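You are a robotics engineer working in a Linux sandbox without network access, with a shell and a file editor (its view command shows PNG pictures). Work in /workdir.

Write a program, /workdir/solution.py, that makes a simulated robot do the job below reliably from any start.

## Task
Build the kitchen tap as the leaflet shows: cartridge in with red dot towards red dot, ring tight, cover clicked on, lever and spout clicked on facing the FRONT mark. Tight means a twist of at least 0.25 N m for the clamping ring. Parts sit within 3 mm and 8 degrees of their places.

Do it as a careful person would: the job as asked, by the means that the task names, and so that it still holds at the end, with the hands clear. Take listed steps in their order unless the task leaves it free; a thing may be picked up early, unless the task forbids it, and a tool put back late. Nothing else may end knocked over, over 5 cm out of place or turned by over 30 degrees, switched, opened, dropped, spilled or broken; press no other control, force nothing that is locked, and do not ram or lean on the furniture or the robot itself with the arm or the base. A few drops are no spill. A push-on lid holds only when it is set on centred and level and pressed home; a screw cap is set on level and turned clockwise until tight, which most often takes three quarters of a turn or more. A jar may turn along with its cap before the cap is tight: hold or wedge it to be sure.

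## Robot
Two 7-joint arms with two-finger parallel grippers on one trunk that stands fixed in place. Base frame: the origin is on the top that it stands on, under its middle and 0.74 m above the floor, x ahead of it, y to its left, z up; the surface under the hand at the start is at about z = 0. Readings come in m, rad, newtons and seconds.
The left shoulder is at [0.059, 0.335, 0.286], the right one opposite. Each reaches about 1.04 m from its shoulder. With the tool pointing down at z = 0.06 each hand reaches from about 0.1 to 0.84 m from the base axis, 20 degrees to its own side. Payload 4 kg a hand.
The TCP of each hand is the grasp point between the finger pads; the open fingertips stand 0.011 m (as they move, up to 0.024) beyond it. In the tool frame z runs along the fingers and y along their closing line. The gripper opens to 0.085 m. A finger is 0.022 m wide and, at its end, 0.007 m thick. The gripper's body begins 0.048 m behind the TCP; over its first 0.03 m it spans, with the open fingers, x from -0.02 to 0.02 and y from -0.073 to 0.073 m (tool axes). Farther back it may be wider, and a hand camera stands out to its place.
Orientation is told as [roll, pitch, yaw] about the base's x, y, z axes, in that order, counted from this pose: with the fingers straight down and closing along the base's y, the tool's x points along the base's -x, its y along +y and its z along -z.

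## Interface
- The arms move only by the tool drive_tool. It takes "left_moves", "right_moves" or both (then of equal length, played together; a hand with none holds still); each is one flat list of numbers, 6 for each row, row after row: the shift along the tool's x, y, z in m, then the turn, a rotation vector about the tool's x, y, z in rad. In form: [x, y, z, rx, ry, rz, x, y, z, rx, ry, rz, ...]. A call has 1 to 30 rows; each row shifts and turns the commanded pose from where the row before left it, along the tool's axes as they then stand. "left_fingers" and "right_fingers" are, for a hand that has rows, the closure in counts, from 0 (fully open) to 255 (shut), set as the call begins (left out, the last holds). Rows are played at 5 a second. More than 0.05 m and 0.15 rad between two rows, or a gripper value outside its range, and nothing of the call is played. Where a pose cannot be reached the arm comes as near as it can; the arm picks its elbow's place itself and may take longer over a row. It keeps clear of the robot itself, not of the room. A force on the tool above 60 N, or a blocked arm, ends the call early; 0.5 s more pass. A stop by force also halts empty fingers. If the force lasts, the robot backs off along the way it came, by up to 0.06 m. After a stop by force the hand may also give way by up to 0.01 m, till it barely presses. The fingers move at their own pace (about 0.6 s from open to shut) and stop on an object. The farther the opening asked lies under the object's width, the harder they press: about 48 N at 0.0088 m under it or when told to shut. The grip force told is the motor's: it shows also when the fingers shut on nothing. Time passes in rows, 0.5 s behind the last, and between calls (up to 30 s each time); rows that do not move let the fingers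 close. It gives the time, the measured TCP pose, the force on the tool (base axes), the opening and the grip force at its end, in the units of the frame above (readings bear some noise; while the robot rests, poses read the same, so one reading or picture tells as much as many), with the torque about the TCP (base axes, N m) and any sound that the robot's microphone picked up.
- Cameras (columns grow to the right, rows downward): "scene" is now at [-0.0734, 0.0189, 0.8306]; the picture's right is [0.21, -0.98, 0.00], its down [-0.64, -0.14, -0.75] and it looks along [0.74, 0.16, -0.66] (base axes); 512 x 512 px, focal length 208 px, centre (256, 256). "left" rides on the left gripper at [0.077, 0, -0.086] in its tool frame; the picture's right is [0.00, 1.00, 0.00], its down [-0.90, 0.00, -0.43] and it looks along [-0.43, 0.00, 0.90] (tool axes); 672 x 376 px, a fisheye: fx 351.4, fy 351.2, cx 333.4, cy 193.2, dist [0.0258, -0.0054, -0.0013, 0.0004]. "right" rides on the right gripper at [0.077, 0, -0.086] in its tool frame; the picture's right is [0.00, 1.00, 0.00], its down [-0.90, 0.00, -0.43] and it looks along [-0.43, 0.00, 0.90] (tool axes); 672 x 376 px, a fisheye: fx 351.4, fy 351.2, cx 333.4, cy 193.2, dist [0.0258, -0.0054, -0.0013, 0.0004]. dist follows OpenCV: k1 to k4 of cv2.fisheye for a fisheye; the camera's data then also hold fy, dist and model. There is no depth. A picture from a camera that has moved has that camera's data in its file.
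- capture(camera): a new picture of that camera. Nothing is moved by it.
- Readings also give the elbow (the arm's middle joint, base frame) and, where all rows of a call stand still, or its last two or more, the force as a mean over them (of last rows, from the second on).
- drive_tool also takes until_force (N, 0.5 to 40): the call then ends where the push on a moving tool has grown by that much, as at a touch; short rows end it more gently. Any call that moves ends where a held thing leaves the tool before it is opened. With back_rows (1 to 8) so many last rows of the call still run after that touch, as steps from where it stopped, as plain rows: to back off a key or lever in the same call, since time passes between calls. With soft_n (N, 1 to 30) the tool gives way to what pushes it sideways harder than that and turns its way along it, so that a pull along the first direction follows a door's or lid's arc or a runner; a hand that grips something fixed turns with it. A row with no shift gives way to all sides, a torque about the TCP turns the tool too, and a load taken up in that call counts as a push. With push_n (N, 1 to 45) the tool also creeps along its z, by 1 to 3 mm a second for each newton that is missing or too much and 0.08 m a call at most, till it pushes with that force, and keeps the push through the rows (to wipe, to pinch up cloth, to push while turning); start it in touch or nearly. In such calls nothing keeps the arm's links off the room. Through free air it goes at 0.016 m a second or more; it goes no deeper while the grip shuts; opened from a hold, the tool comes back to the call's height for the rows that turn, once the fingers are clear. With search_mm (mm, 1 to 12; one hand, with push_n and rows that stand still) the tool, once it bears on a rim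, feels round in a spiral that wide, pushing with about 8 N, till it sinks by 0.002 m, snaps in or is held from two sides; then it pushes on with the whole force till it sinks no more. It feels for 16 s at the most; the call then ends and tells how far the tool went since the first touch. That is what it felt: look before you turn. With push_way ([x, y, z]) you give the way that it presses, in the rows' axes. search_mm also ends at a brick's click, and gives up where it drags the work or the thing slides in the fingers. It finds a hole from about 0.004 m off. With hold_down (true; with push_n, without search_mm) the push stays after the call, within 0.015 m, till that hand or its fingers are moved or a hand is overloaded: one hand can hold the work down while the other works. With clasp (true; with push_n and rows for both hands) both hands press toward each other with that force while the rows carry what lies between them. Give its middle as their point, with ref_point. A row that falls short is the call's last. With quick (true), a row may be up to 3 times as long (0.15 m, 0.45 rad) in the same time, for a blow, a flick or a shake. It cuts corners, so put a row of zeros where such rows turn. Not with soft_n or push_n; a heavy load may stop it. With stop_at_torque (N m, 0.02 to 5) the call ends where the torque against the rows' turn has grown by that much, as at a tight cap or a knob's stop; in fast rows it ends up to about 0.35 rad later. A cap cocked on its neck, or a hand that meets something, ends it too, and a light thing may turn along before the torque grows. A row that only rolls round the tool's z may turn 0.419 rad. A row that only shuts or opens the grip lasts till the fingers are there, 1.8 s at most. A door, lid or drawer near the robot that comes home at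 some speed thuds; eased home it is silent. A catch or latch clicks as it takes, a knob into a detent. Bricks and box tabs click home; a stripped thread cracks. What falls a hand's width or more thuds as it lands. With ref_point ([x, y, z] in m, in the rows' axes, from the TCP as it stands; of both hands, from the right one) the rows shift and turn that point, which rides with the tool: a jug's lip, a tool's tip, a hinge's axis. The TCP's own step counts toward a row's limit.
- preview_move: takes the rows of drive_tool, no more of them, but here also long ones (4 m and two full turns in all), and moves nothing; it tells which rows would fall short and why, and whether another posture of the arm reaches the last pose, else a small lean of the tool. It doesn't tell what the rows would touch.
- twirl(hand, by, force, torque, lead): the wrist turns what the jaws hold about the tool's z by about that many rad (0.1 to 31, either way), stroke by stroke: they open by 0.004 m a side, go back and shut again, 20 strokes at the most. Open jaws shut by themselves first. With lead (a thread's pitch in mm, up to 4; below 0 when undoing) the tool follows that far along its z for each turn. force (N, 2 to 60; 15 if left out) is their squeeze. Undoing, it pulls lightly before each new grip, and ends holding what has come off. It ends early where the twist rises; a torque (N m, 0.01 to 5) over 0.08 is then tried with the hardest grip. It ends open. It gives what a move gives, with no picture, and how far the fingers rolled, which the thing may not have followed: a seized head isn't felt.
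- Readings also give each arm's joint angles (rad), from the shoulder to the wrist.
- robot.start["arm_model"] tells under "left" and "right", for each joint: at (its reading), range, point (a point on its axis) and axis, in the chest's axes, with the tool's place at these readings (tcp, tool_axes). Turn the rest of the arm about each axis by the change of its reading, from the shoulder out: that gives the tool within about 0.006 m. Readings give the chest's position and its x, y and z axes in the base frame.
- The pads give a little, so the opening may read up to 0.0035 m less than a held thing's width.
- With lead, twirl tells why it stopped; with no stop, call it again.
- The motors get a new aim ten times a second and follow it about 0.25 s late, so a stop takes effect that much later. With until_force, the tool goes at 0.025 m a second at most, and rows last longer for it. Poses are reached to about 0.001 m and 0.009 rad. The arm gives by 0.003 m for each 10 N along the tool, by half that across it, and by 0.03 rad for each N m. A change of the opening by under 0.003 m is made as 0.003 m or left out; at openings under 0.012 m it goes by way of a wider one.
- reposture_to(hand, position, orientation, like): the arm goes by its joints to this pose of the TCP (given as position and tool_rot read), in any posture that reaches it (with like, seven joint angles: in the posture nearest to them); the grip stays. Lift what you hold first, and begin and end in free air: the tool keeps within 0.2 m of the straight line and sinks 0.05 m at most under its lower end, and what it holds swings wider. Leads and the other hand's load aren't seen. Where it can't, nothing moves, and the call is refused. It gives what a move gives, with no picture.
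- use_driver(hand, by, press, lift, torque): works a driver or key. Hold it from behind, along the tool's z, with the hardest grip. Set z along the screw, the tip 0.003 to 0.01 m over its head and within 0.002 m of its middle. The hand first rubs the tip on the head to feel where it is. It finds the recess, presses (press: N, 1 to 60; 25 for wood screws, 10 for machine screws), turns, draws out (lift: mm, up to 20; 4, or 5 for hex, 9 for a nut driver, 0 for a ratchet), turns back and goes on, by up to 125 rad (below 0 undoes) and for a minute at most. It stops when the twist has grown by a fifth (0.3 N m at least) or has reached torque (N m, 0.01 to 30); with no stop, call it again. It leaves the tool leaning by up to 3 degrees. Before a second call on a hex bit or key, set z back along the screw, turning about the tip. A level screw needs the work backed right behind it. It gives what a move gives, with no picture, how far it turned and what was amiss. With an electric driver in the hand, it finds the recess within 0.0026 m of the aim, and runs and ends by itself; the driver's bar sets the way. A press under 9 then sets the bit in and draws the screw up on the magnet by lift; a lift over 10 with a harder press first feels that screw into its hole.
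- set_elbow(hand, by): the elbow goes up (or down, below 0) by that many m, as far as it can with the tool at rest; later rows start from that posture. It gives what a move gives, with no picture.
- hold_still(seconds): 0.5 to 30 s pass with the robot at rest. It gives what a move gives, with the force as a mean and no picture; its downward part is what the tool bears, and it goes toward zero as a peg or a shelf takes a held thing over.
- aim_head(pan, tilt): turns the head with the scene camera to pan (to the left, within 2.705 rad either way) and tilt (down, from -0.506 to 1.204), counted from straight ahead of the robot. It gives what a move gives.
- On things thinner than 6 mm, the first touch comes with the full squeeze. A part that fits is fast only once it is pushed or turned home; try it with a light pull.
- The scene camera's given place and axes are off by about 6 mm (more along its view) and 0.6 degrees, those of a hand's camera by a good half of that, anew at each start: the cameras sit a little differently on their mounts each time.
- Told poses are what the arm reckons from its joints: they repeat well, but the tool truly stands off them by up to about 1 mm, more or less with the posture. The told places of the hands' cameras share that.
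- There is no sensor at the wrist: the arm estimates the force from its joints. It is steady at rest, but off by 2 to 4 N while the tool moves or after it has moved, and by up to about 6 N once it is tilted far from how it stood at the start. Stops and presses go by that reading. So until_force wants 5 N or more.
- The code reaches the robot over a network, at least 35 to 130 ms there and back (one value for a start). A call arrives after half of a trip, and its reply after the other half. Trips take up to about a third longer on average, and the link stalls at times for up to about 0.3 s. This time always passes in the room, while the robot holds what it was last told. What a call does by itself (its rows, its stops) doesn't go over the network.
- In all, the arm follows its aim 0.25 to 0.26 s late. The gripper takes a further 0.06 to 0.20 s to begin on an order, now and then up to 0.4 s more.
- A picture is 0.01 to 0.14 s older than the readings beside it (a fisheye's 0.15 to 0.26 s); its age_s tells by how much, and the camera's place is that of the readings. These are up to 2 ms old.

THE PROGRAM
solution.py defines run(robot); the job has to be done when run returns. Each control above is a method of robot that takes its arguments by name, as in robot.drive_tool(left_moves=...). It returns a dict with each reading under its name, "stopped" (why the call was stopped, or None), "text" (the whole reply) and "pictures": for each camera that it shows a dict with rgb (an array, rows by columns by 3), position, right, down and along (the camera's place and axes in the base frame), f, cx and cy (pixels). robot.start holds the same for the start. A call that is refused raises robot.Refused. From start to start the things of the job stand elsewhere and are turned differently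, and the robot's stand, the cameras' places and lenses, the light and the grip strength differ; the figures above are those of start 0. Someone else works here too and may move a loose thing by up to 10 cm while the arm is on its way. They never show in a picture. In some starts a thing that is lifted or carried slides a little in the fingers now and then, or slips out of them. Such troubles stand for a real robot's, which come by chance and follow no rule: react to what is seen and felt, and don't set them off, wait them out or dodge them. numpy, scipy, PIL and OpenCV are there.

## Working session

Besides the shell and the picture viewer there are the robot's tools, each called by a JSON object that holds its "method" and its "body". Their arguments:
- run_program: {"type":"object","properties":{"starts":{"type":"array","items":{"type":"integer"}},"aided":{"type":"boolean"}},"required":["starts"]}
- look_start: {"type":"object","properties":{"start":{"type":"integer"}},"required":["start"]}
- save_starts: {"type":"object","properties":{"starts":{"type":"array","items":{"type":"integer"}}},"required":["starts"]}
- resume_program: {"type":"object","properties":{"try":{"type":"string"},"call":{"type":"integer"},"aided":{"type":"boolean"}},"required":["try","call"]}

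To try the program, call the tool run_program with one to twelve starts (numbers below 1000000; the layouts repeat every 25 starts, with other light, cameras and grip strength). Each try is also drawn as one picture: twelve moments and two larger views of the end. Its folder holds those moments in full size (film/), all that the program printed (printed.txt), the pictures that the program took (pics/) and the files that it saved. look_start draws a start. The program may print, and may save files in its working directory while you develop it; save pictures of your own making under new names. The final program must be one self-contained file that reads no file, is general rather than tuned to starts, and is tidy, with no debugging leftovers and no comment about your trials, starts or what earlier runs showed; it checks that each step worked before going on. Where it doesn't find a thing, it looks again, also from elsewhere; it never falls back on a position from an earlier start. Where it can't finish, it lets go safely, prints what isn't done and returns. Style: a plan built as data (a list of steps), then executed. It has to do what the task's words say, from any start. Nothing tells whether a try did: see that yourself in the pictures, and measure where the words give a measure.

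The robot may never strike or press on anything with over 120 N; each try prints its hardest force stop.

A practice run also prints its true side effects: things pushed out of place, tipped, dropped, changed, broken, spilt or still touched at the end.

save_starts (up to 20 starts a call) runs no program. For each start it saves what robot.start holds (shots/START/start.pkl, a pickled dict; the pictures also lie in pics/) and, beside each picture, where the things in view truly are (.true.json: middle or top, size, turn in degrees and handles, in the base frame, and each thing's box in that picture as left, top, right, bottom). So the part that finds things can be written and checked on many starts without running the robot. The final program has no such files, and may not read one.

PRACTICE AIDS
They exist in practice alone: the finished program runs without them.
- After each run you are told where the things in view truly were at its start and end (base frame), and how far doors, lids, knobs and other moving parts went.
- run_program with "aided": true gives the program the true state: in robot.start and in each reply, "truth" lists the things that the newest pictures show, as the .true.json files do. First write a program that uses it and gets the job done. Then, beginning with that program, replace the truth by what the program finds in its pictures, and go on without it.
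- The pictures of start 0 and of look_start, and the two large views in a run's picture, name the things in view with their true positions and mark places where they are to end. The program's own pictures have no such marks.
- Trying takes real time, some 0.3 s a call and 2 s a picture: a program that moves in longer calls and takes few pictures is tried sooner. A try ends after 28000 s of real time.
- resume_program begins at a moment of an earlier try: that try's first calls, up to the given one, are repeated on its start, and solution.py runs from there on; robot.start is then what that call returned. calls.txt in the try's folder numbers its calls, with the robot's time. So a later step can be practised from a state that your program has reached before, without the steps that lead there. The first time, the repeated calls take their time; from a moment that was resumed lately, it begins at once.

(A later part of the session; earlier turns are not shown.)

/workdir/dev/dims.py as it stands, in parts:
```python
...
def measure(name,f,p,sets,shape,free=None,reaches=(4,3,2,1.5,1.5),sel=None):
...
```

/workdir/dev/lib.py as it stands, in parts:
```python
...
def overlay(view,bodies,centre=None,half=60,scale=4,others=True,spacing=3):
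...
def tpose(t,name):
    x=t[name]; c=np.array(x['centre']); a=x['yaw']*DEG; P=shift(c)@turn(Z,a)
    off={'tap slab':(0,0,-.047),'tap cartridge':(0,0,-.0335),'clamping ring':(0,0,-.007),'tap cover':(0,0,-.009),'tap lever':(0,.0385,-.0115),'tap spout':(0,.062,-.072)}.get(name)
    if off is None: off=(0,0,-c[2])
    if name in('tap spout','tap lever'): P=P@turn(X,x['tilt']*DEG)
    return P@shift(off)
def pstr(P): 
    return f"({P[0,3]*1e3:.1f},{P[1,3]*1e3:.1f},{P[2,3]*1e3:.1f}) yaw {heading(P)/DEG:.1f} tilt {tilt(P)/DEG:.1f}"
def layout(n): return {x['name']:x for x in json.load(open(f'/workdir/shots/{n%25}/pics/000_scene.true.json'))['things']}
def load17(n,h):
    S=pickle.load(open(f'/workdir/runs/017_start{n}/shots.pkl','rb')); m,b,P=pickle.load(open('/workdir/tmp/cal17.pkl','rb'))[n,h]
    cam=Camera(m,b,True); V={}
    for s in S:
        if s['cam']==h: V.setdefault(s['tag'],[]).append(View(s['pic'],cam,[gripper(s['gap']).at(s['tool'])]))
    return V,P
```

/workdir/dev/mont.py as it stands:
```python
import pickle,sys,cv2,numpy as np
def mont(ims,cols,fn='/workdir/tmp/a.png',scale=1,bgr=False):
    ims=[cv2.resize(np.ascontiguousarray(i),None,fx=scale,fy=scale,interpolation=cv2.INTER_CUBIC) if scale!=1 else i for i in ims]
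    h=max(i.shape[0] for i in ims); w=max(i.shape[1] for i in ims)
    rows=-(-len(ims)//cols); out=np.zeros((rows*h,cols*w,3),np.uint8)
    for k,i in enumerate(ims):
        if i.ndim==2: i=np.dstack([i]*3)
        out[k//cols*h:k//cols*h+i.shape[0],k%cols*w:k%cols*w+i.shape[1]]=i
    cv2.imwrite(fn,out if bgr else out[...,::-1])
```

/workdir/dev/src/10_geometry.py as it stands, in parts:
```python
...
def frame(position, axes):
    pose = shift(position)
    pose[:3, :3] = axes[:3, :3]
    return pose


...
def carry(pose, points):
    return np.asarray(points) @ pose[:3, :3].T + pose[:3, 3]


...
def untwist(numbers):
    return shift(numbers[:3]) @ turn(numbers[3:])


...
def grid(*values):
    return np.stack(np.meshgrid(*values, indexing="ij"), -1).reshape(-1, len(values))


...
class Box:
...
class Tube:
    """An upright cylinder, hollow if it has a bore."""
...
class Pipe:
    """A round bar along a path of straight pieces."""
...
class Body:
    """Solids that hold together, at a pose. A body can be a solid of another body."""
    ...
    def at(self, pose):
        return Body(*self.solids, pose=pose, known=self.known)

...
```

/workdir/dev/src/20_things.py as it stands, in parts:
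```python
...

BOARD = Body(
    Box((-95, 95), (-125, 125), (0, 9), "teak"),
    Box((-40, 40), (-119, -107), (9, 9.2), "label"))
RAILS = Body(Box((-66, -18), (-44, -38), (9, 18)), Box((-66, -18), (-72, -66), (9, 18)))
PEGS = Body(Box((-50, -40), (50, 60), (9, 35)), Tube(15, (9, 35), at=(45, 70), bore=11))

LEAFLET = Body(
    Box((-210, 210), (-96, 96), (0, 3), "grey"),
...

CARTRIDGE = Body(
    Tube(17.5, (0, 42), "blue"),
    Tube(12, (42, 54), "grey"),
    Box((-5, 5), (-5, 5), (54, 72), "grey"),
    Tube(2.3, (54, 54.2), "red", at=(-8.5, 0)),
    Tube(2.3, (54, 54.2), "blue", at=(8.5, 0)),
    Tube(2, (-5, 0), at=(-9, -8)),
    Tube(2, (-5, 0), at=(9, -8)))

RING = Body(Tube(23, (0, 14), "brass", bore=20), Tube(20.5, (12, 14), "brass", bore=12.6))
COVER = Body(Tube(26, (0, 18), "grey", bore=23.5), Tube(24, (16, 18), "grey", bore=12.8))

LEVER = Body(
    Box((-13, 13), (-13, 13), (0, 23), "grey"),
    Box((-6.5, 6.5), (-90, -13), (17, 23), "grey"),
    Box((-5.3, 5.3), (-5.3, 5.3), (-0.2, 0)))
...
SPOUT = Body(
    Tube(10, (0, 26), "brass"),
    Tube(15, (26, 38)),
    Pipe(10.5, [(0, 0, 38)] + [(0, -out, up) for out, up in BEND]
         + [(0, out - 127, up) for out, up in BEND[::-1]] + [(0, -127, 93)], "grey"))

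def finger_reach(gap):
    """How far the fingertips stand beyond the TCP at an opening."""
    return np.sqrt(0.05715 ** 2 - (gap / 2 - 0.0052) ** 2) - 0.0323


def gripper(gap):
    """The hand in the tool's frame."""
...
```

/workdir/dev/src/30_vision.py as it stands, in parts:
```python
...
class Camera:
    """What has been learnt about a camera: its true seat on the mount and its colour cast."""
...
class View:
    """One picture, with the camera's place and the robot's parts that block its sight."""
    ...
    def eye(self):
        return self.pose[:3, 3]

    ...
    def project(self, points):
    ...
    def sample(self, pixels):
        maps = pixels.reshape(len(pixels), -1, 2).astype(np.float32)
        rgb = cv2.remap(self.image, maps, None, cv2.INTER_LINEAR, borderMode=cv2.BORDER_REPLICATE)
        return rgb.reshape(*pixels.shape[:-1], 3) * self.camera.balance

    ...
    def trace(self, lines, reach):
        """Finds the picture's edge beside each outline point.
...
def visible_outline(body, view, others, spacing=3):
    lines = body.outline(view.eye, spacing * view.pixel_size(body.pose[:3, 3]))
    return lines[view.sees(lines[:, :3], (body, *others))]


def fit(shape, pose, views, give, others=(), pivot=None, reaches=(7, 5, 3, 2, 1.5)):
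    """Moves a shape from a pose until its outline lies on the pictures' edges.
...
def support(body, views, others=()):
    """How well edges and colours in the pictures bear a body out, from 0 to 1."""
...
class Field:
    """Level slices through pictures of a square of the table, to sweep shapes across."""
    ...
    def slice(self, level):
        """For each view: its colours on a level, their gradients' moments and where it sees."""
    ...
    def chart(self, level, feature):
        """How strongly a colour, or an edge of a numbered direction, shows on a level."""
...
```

View /workdir/tmp/a.png

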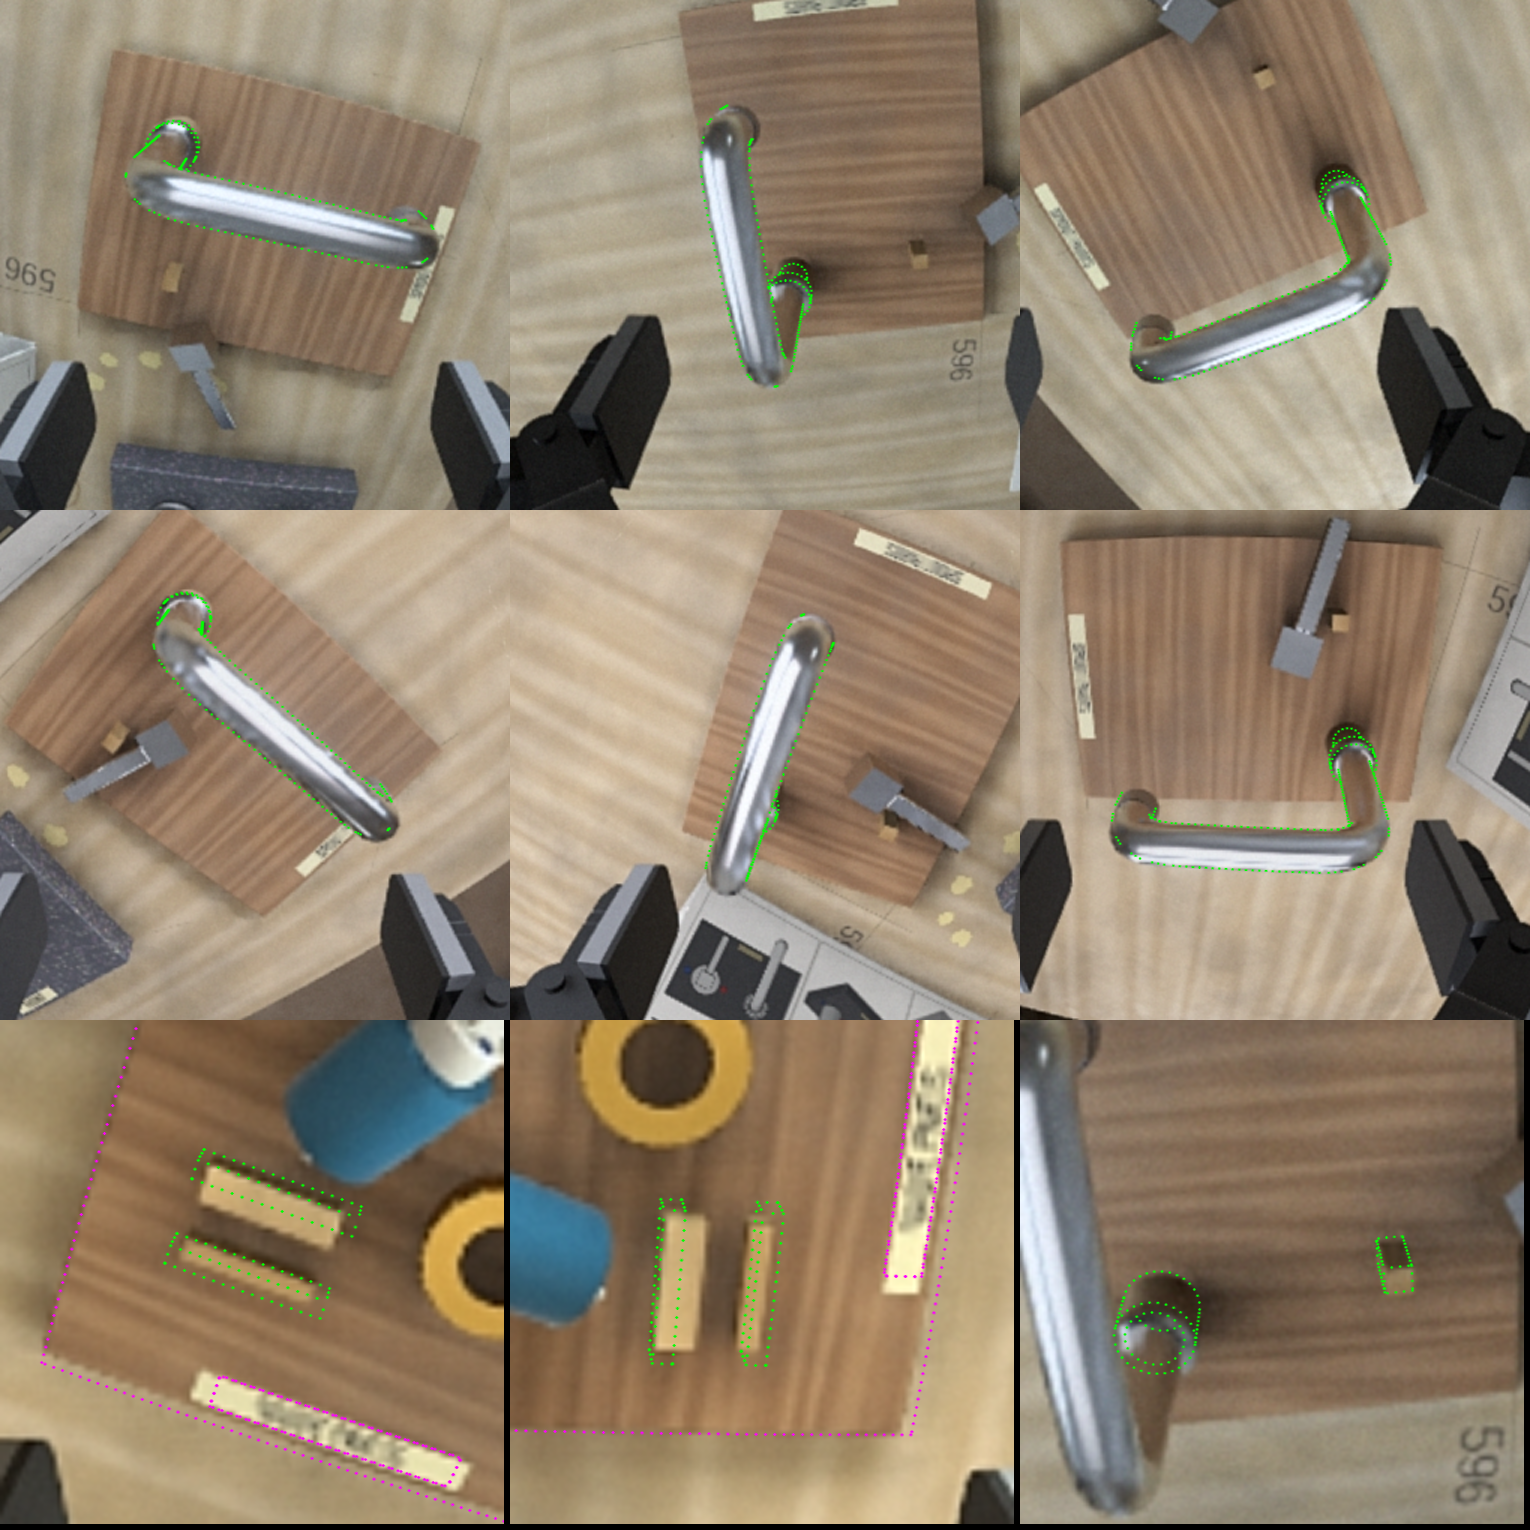

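```bash
cd /workdir; python - <<'E'
s=open('dev/src/20_things.py').read()
i=s.index('BOARD = Body('); j=s.index('LEAFLET = Body(')
s=s[:i]+'''BOARD = Body(
    Box((-95, 95), (-125, 125), (0, 8.5), "teak"),
    Box((-45, 45), (-121.5, -110), (8.8, 9), "label"))
RAILS = Body(Box((-62, -22), (-54, -42), (9, 18)), Box((-62, -22), (-73, -67), (9, 18)))
PEGS = Body(Box((-50, -40), (50, 60), (9, 35)), Tube(15, (9, 35), at=(45, 70), bore=11))

'''+s[j:]
i=s.index('CARTRIDGE = Body('); j=s.index('LEVER = Body(')
s=s[:i]+'''CARTRIDGE = Body(
    Tube(17.5, (1, 41.7), "blue"),
    Tube(11.9, (41, 53.7), "grey"),
    Box((-4.8, 4.8), (-4.8, 4.8), (53, 71.3), "grey"),
    Tube(2.15, (53.8, 53.9), "red", at=(-8.35, 0)),
    Tube(2.15, (53.8, 53.9), "blue", at=(8.35, 0)),
    Tube(2, (-5, 2), at=(-9, -8)),
    Tube(2, (-5, 2), at=(9, -8)))

RING = Body(Tube(22.85, (0, 13.7), "brass", bore=20), Tube(21, (13.3, 13.7), "brass", bore=12.5))
COVER = Body(Tube(25.85, (0, 17.7), "grey", bore=23.5), Tube(24, (17.3, 17.7), "grey", bore=12.6))

'''+s[j:]
open('dev/src/20_things.py','w').write(s)
E
cat > tmp/t10.py <<'E'
exec(open('/workdir/dev/dims.py').read())
S=pickle.load(open('runs/008_start41/shots.pkl','rb')); fx=pickle.load(open('tmp/fx41.pkl','rb'))
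cam=Camera(untwist(np.array(fx['left'][:6])))
V=[View(s['pic'],cam,[gripper(.085).at(frame(*s['pose']))]) for s in S]; T=layout(41); G=np.r_[[.004]*3,[.05]*3]
P=fit(SPOUT,tpose(T,'tap spout'),V[29:35],G); print(pstr(P))
ims=[overlay(V[i],[SPOUT.at(P)],carry(P,(0,-.06,.08)),130,2,spacing=6) for i in (29,30,31,33)]
S=pickle.load(open('runs/013_start41/shots.pkl','rb'))
ims+=[cv2.resize(S[i]['pic']['rgb'][:,146:526],None,fx=1.38,fy=1.38) for i in (6,8)]
Q=fit(LEVER,tpose(T,'tap lever'),V[25:29],G)
ims+=[overlay(V[i],[LEVER.at(Q)],carry(Q,c),50,5.2,spacing=5) for i,c in ((25,(0,-.01,.02)),(27,(0,-.01,.02)),(27,(0,-.08,.02)))]
mont(ims,3)
sets=[(V[25:29],Q)]
for n in (25,28,31,32,35,48):
    T=layout(n); W,_=load17(n,'left'); vs=W['tap lever']; Q=fit(LEVER,tpose(T,'tap lever'),vs,G); sets.append((vs,Q)); print(n,pstr(Q),pstr(tpose(T,'tap lever')),np.array(support(LEVER.at(Q),vs)))
measure('hub',rect,(-13,13,-13,13,23),sets,LEVER,reaches=(2.5,2,1.5)); measure('hubfoot',rect,(-13,13,-13,13,0),sets,LEVER,reaches=(2.5,2,1.5))
measure('handle',rect,(-6,6,-90,-13,22),sets,LEVER,reaches=(2.5,2,1.5),sel=lambda L:L[:,1]<-.014);measure('handle low',rect,(-6.5,6.5,-90,-13,16),sets,LEVER,reaches=(2.5,2,1.5),sel=lambda L:L[:,1]<-.014)
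E
python tmp/t10.py
```

```text
(394.0,292.2,8.8) yaw 86.1 tilt 2.3
25 (478.5,196.0,9.0) yaw 26.7 tilt 17.5 (478.4,197.1,11.3) yaw 26.0 tilt 17.0 [0.53 0.66]
28 (614.8,203.9,12.0) yaw -51.3 tilt 13.9 (614.6,202.7,12.5) yaw -52.0 tilt 13.0 [0.54 0.56]
31 (551.4,256.2,18.0) yaw 51.6 tilt 2.4 (550.4,254.9,18.9) yaw 52.0 tilt 2.0 [0.48 0.61]
32 (522.5,210.5,11.1) yaw 64.5 tilt 11.8 (522.1,210.5,11.1) yaw 64.0 tilt 11.0 [0.61 0.66]
35 (480.9,160.8,11.6) yaw -177.1 tilt 12.2 (479.4,159.0,11.1) yaw -178.0 tilt 11.0 [0.52 0.66]
48 (584.2,224.0,17.5) yaw 43.1 tilt 2.4 (583.5,223.4,18.9) yaw 43.0 tilt 2.0 [0.48 0.62]
hub            [-13.  13. -13.  13.  23.] -> [-13.19  13.07 -13.11  13.14  23.12] clear 0.92 mad 0.24 px 2200
hubfoot        [-13.  13. -13.  13.   0.] -> [-12.87  12.96 -13.29  12.66  -0.2 ] clear 0.53 mad 0.31 px 900
handle         [ -6.   6. -90. -13.  22.] -> [ -5.72   6.56 -89.98 -13.    22.66] clear 0.79 mad 0.48 px 1650
handle low     [ -6.5   6.5 -90.  -13.   16. ] -> [ -6.45   6.29 -89.82 -13.    16.7 ] clear 0.57 mad 0.42 px 671
```

View /workdir/tmp/a.png

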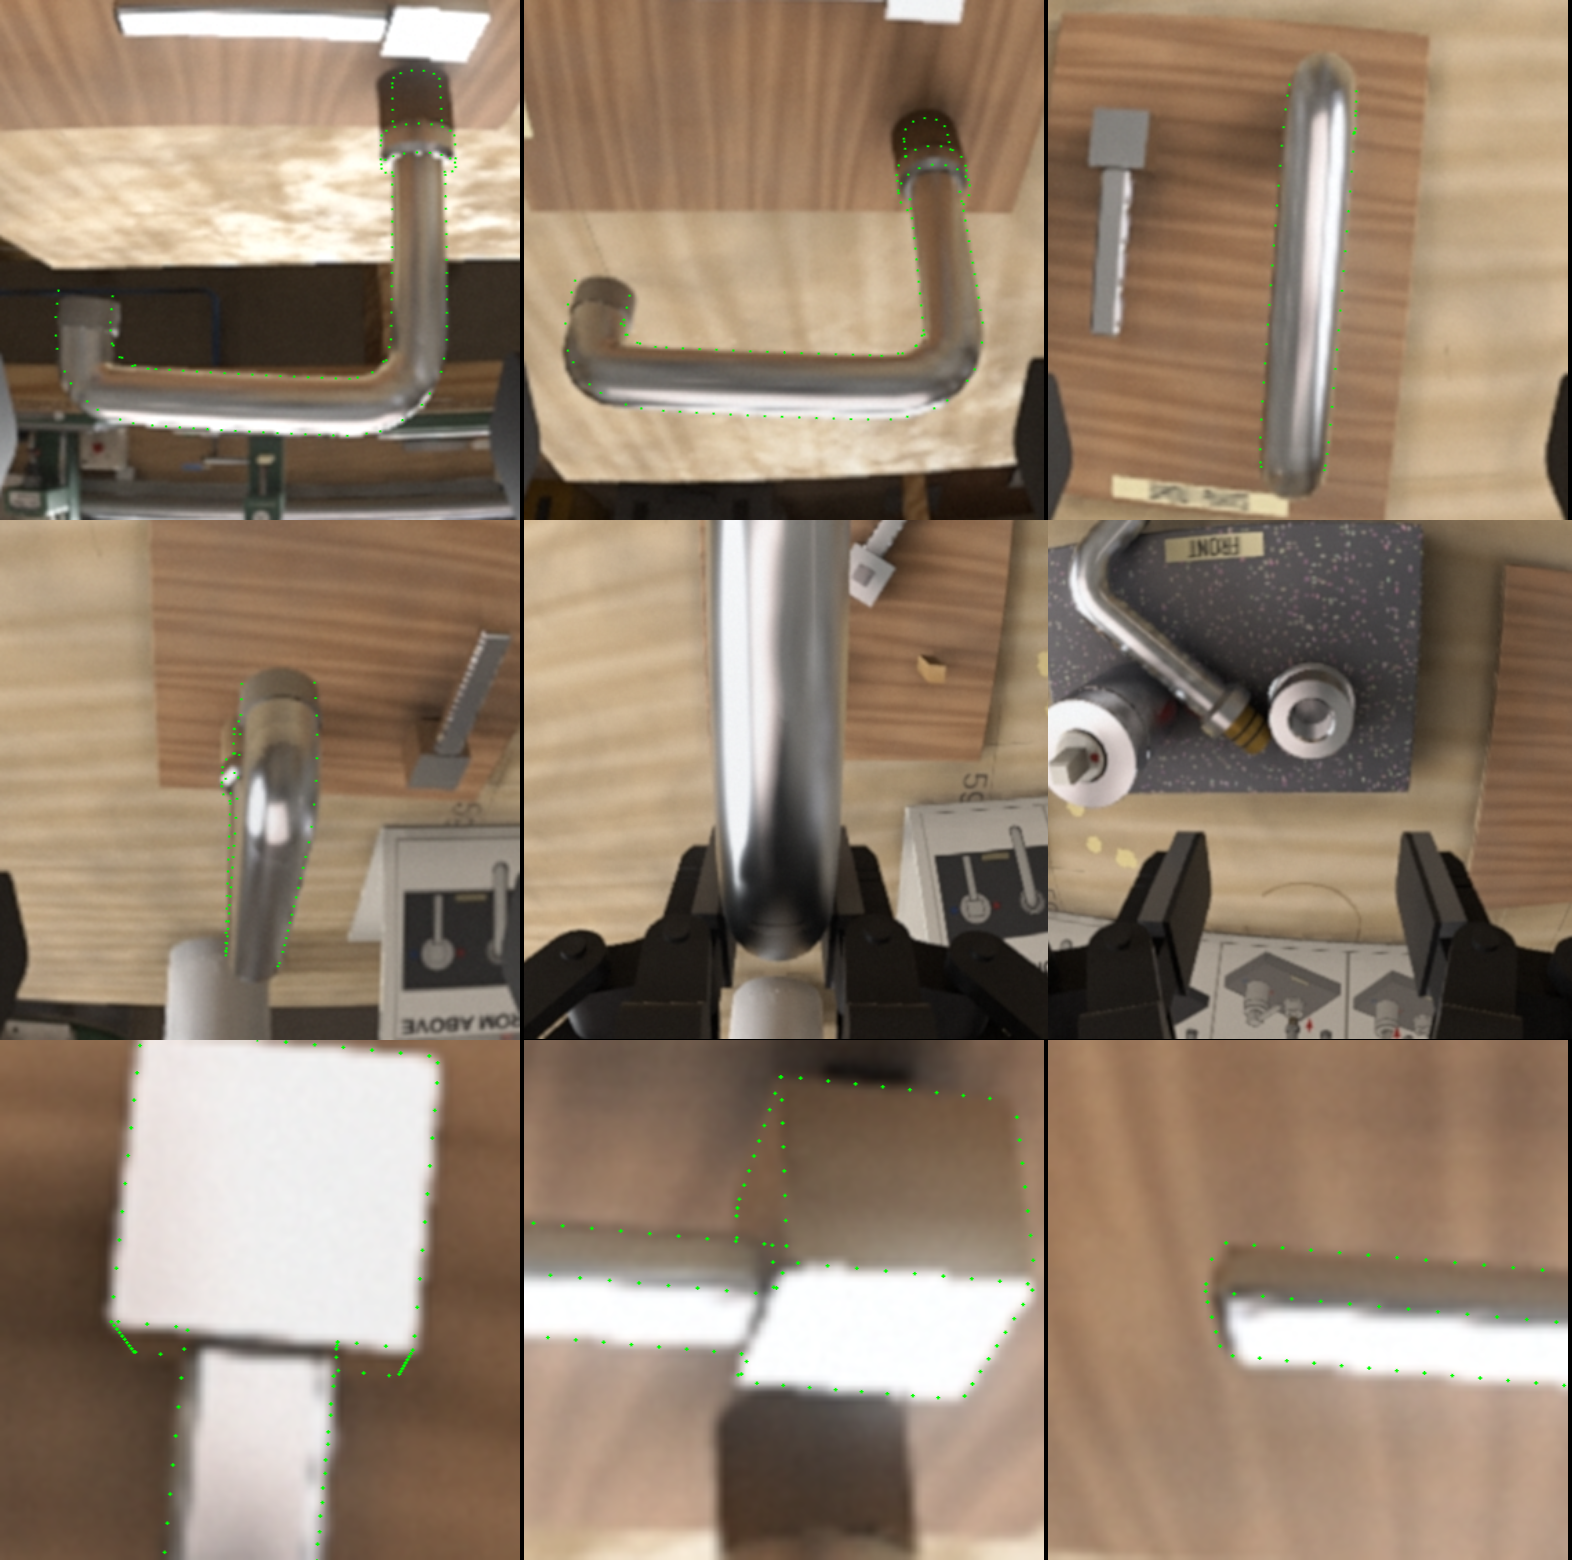

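```bash
cd /workdir; cat > tmp/t11.py <<'E'
exec(open('/workdir/dev/dims.py').read())
def spout(p):
    r,h,reach,b1,b2,c0,c1,cr,a0,a1,ar=p; A=np.linspace(0,np.pi/2,6)
    return Body(Tube(cr,(c0,c1)),Tube(ar,(a0,a1),at=(0,-reach)),Pipe(r,[(0,0,c1)]+[(0,-b1*(1-np.cos(a)),h-b1+b1*np.sin(a)) for a in A]+[(0,-reach+b2*(1-np.cos(a)),h-b2+b2*np.sin(a)) for a in A[::-1]]+[(0,-reach,a1)]))
S=pickle.load(open('runs/008_start41/shots.pkl','rb')); fx=pickle.load(open('tmp/fx41.pkl','rb'))
cam=Camera(untwist(np.array(fx['left'][:6])))
V=[View(s['pic'],cam,[gripper(.085).at(frame(*s['pose']))]) for s in S]; T=layout(41); G=np.r_[.002,.002,1e-5,.03,.03,.03]
def P0(T): P=tpose(T,'tap spout'); P[2,3]=.009; return P
sets=[[V[25:35],P0(T)]]
for n in (25,28,31,32,35,48):
    W,_=load17(n,'left'); sets.append([W['spout parts board']+W['tap lever']+W['slab'][1:4],P0(layout(n))])
p=np.array([10.3,133,125,25,22,26,37,14.5,95,105,11.5])
def score(p):
    B=spout(p); tot=0
    for k,(vs,P) in enumerate(sets):
        for v in vs:
            L=visible_outline(B.at(P),v,[],1.5)
            if len(L): _,o,c=v.trace(L,2); tot+=(c*np.exp(-(o/1.0)**2)-.3).sum()*(3 if k==0 else 1)
    return tot
for it in range(3):
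    for s in sets: s[1]=fit(spout(p),s[1],s[0],G,reaches=(4,3,2,1.5))
    for i in range(len(p)):
        ds=np.array([-2,-1,0,1,2])*(.2 if i==0 else 1.5 if i in(3,4) else .4 if i in (7,10,1) else .8)/(1+it*.5); sc=[score(p+np.eye(len(p))[i]*d) for d in ds]; p[i]+=ds[np.argmax(sc)]
    print(p,max(sc))
print([pstr(s[1]) for s in sets])
E
python tmp/t11.py
```

```text
[ 10.3 133.  125.   23.5  19.   25.2  35.4  14.9  96.6 106.6  11.1] 3060.5175372148597
[ 10.3  133.   125.53  23.5   17.    25.2   34.33  14.9   97.67 107.67  11.1 ] 3912.5417740882394
[ 10.4  133.   125.53  23.5   15.5   25.2   33.93  14.9   98.47 108.47  11.1 ] 4287.2301164547325
['(393.1,291.7,9.0) yaw 86.3 tilt 2.6', '(439.1,333.0,9.0) yaw 90.1 tilt 3.5', '(615.1,282.1,9.0) yaw 56.2 tilt 3.3', '(596.1,335.8,9.0) yaw 51.5 tilt 2.6', '(583.5,316.0,9.0) yaw 45.1 tilt 3.5', '(547.6,281.5,9.0) yaw 45.5 tilt 3.0', '(639.0,296.6,9.0) yaw 43.4 tilt 3.1']
```

```bash
cd /workdir; python - <<'E'
s=open('dev/src/20_things.py').read()
i=s.index('LEVER = Body('); j=s.index('def finger_reach')
s=s[:i]+'''LEVER = Body(
    Box((-13.1, 13.1), (-13.1, 13.1), (0, 23.1), "grey"),
    Box((-6.2, 6.2), (-90, -12), (16.7, 22.7), "grey"),
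    Box((-5.3, 5.3), (-5.3, 5.3), (-0.2, -0.1)))

QUARTER = np.linspace(0, np.pi / 2, 6)
SPOUT = Body(
    Tube(10, (0, 26), "brass"),
    Tube(14.9, (25.2, 33.7)),
    Pipe(10.4, [(0, 0, 33.7)]
         + [(0, -23.5 + 23.5 * np.cos(a), 109.5 + 23.5 * np.sin(a)) for a in QUARTER]
         + [(0, -110.5 - 15 * np.sin(a), 118 + 15 * np.cos(a)) for a in QUARTER]
         + [(0, -125.5, 108.5)], "grey"),
    Tube(11.1, (98.5, 108.5), at=(0, -125.5)))


'''+s[j:]
open('dev/src/20_things.py','w').write(s)
E
cat > tmp/t12.py <<'E'
exec(open('/workdir/dev/lib.py').read())
ims=[]
for n in (25,32,35):
    S=pickle.load(open(f'runs/017_start{n}/shots.pkl','rb')); s=S[0]; T=layout(n)
    v=View(s['pic'],Camera(),[]); F=Field([v],np.array([.45,0,0]),.6,.006)
    rgb=F.slice(2)[0][0]; g=lambda c:np.uint8(np.clip(c*380,0,255))
    L=np.log(rgb+6)
    ims+=[np.uint8(rgb),g(F.chart(2,'teak')),g(np.max([F.chart(2,k) for k in range(8)],0)),g((L[...,0]-L[...,1])*1.5)]
    for nm in('valve parts board','spout parts board','tap slab'):
        p=carry(tpose(T,nm),grid(np.linspace(-.07,.07,9),np.linspace(-.06,.06,9),[.01+.026*('slab' in nm)])); c=np.median(v.sample(v.project(p)),0); l=np.log(c+6); print(n,nm,c,l[0]-l[1],l[1]-l[2])
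    c=np.median(rgb[60:140,60:140].reshape(-1,3),0); l=np.log(c+6); print('table',c,l[0]-l[1],l[1]-l[2])
mont(ims,4,scale=1.9)
E
python tmp/t12.py
```

```text
25 valve parts board [118.8   96.28  75.74] 0.19899225 0.2242074
25 spout parts board [153.28 123.31  97.18] 0.20843554 0.22569084
25 tap slab [74.25 74.11 77.33] 0.0016593933 -0.03931904
table [127.01 107.51  91.01] 0.1584897 0.15705967
32 valve parts board [123.8   95.49  75.18] 0.24599981 0.22327232
32 spout parts board [150.56 122.98 100.04] 0.19378757 0.19586849
32 tap slab [91.73 90.09 93.61] 0.01693821 -0.035968304
table [142.16 126.49 111.42] 0.11182642 0.120756626
35 valve parts board [107.9   82.95  61.41] 0.24725676 0.27736187
35 spout parts board [134.28 105.47  78.63] 0.22990751 0.27542925
35 tap slab [79.12 77.55 77.4 ] 0.018602848 0.0017762184
table [128.54 109.5   88.13] 0.15259933 0.2046318
```

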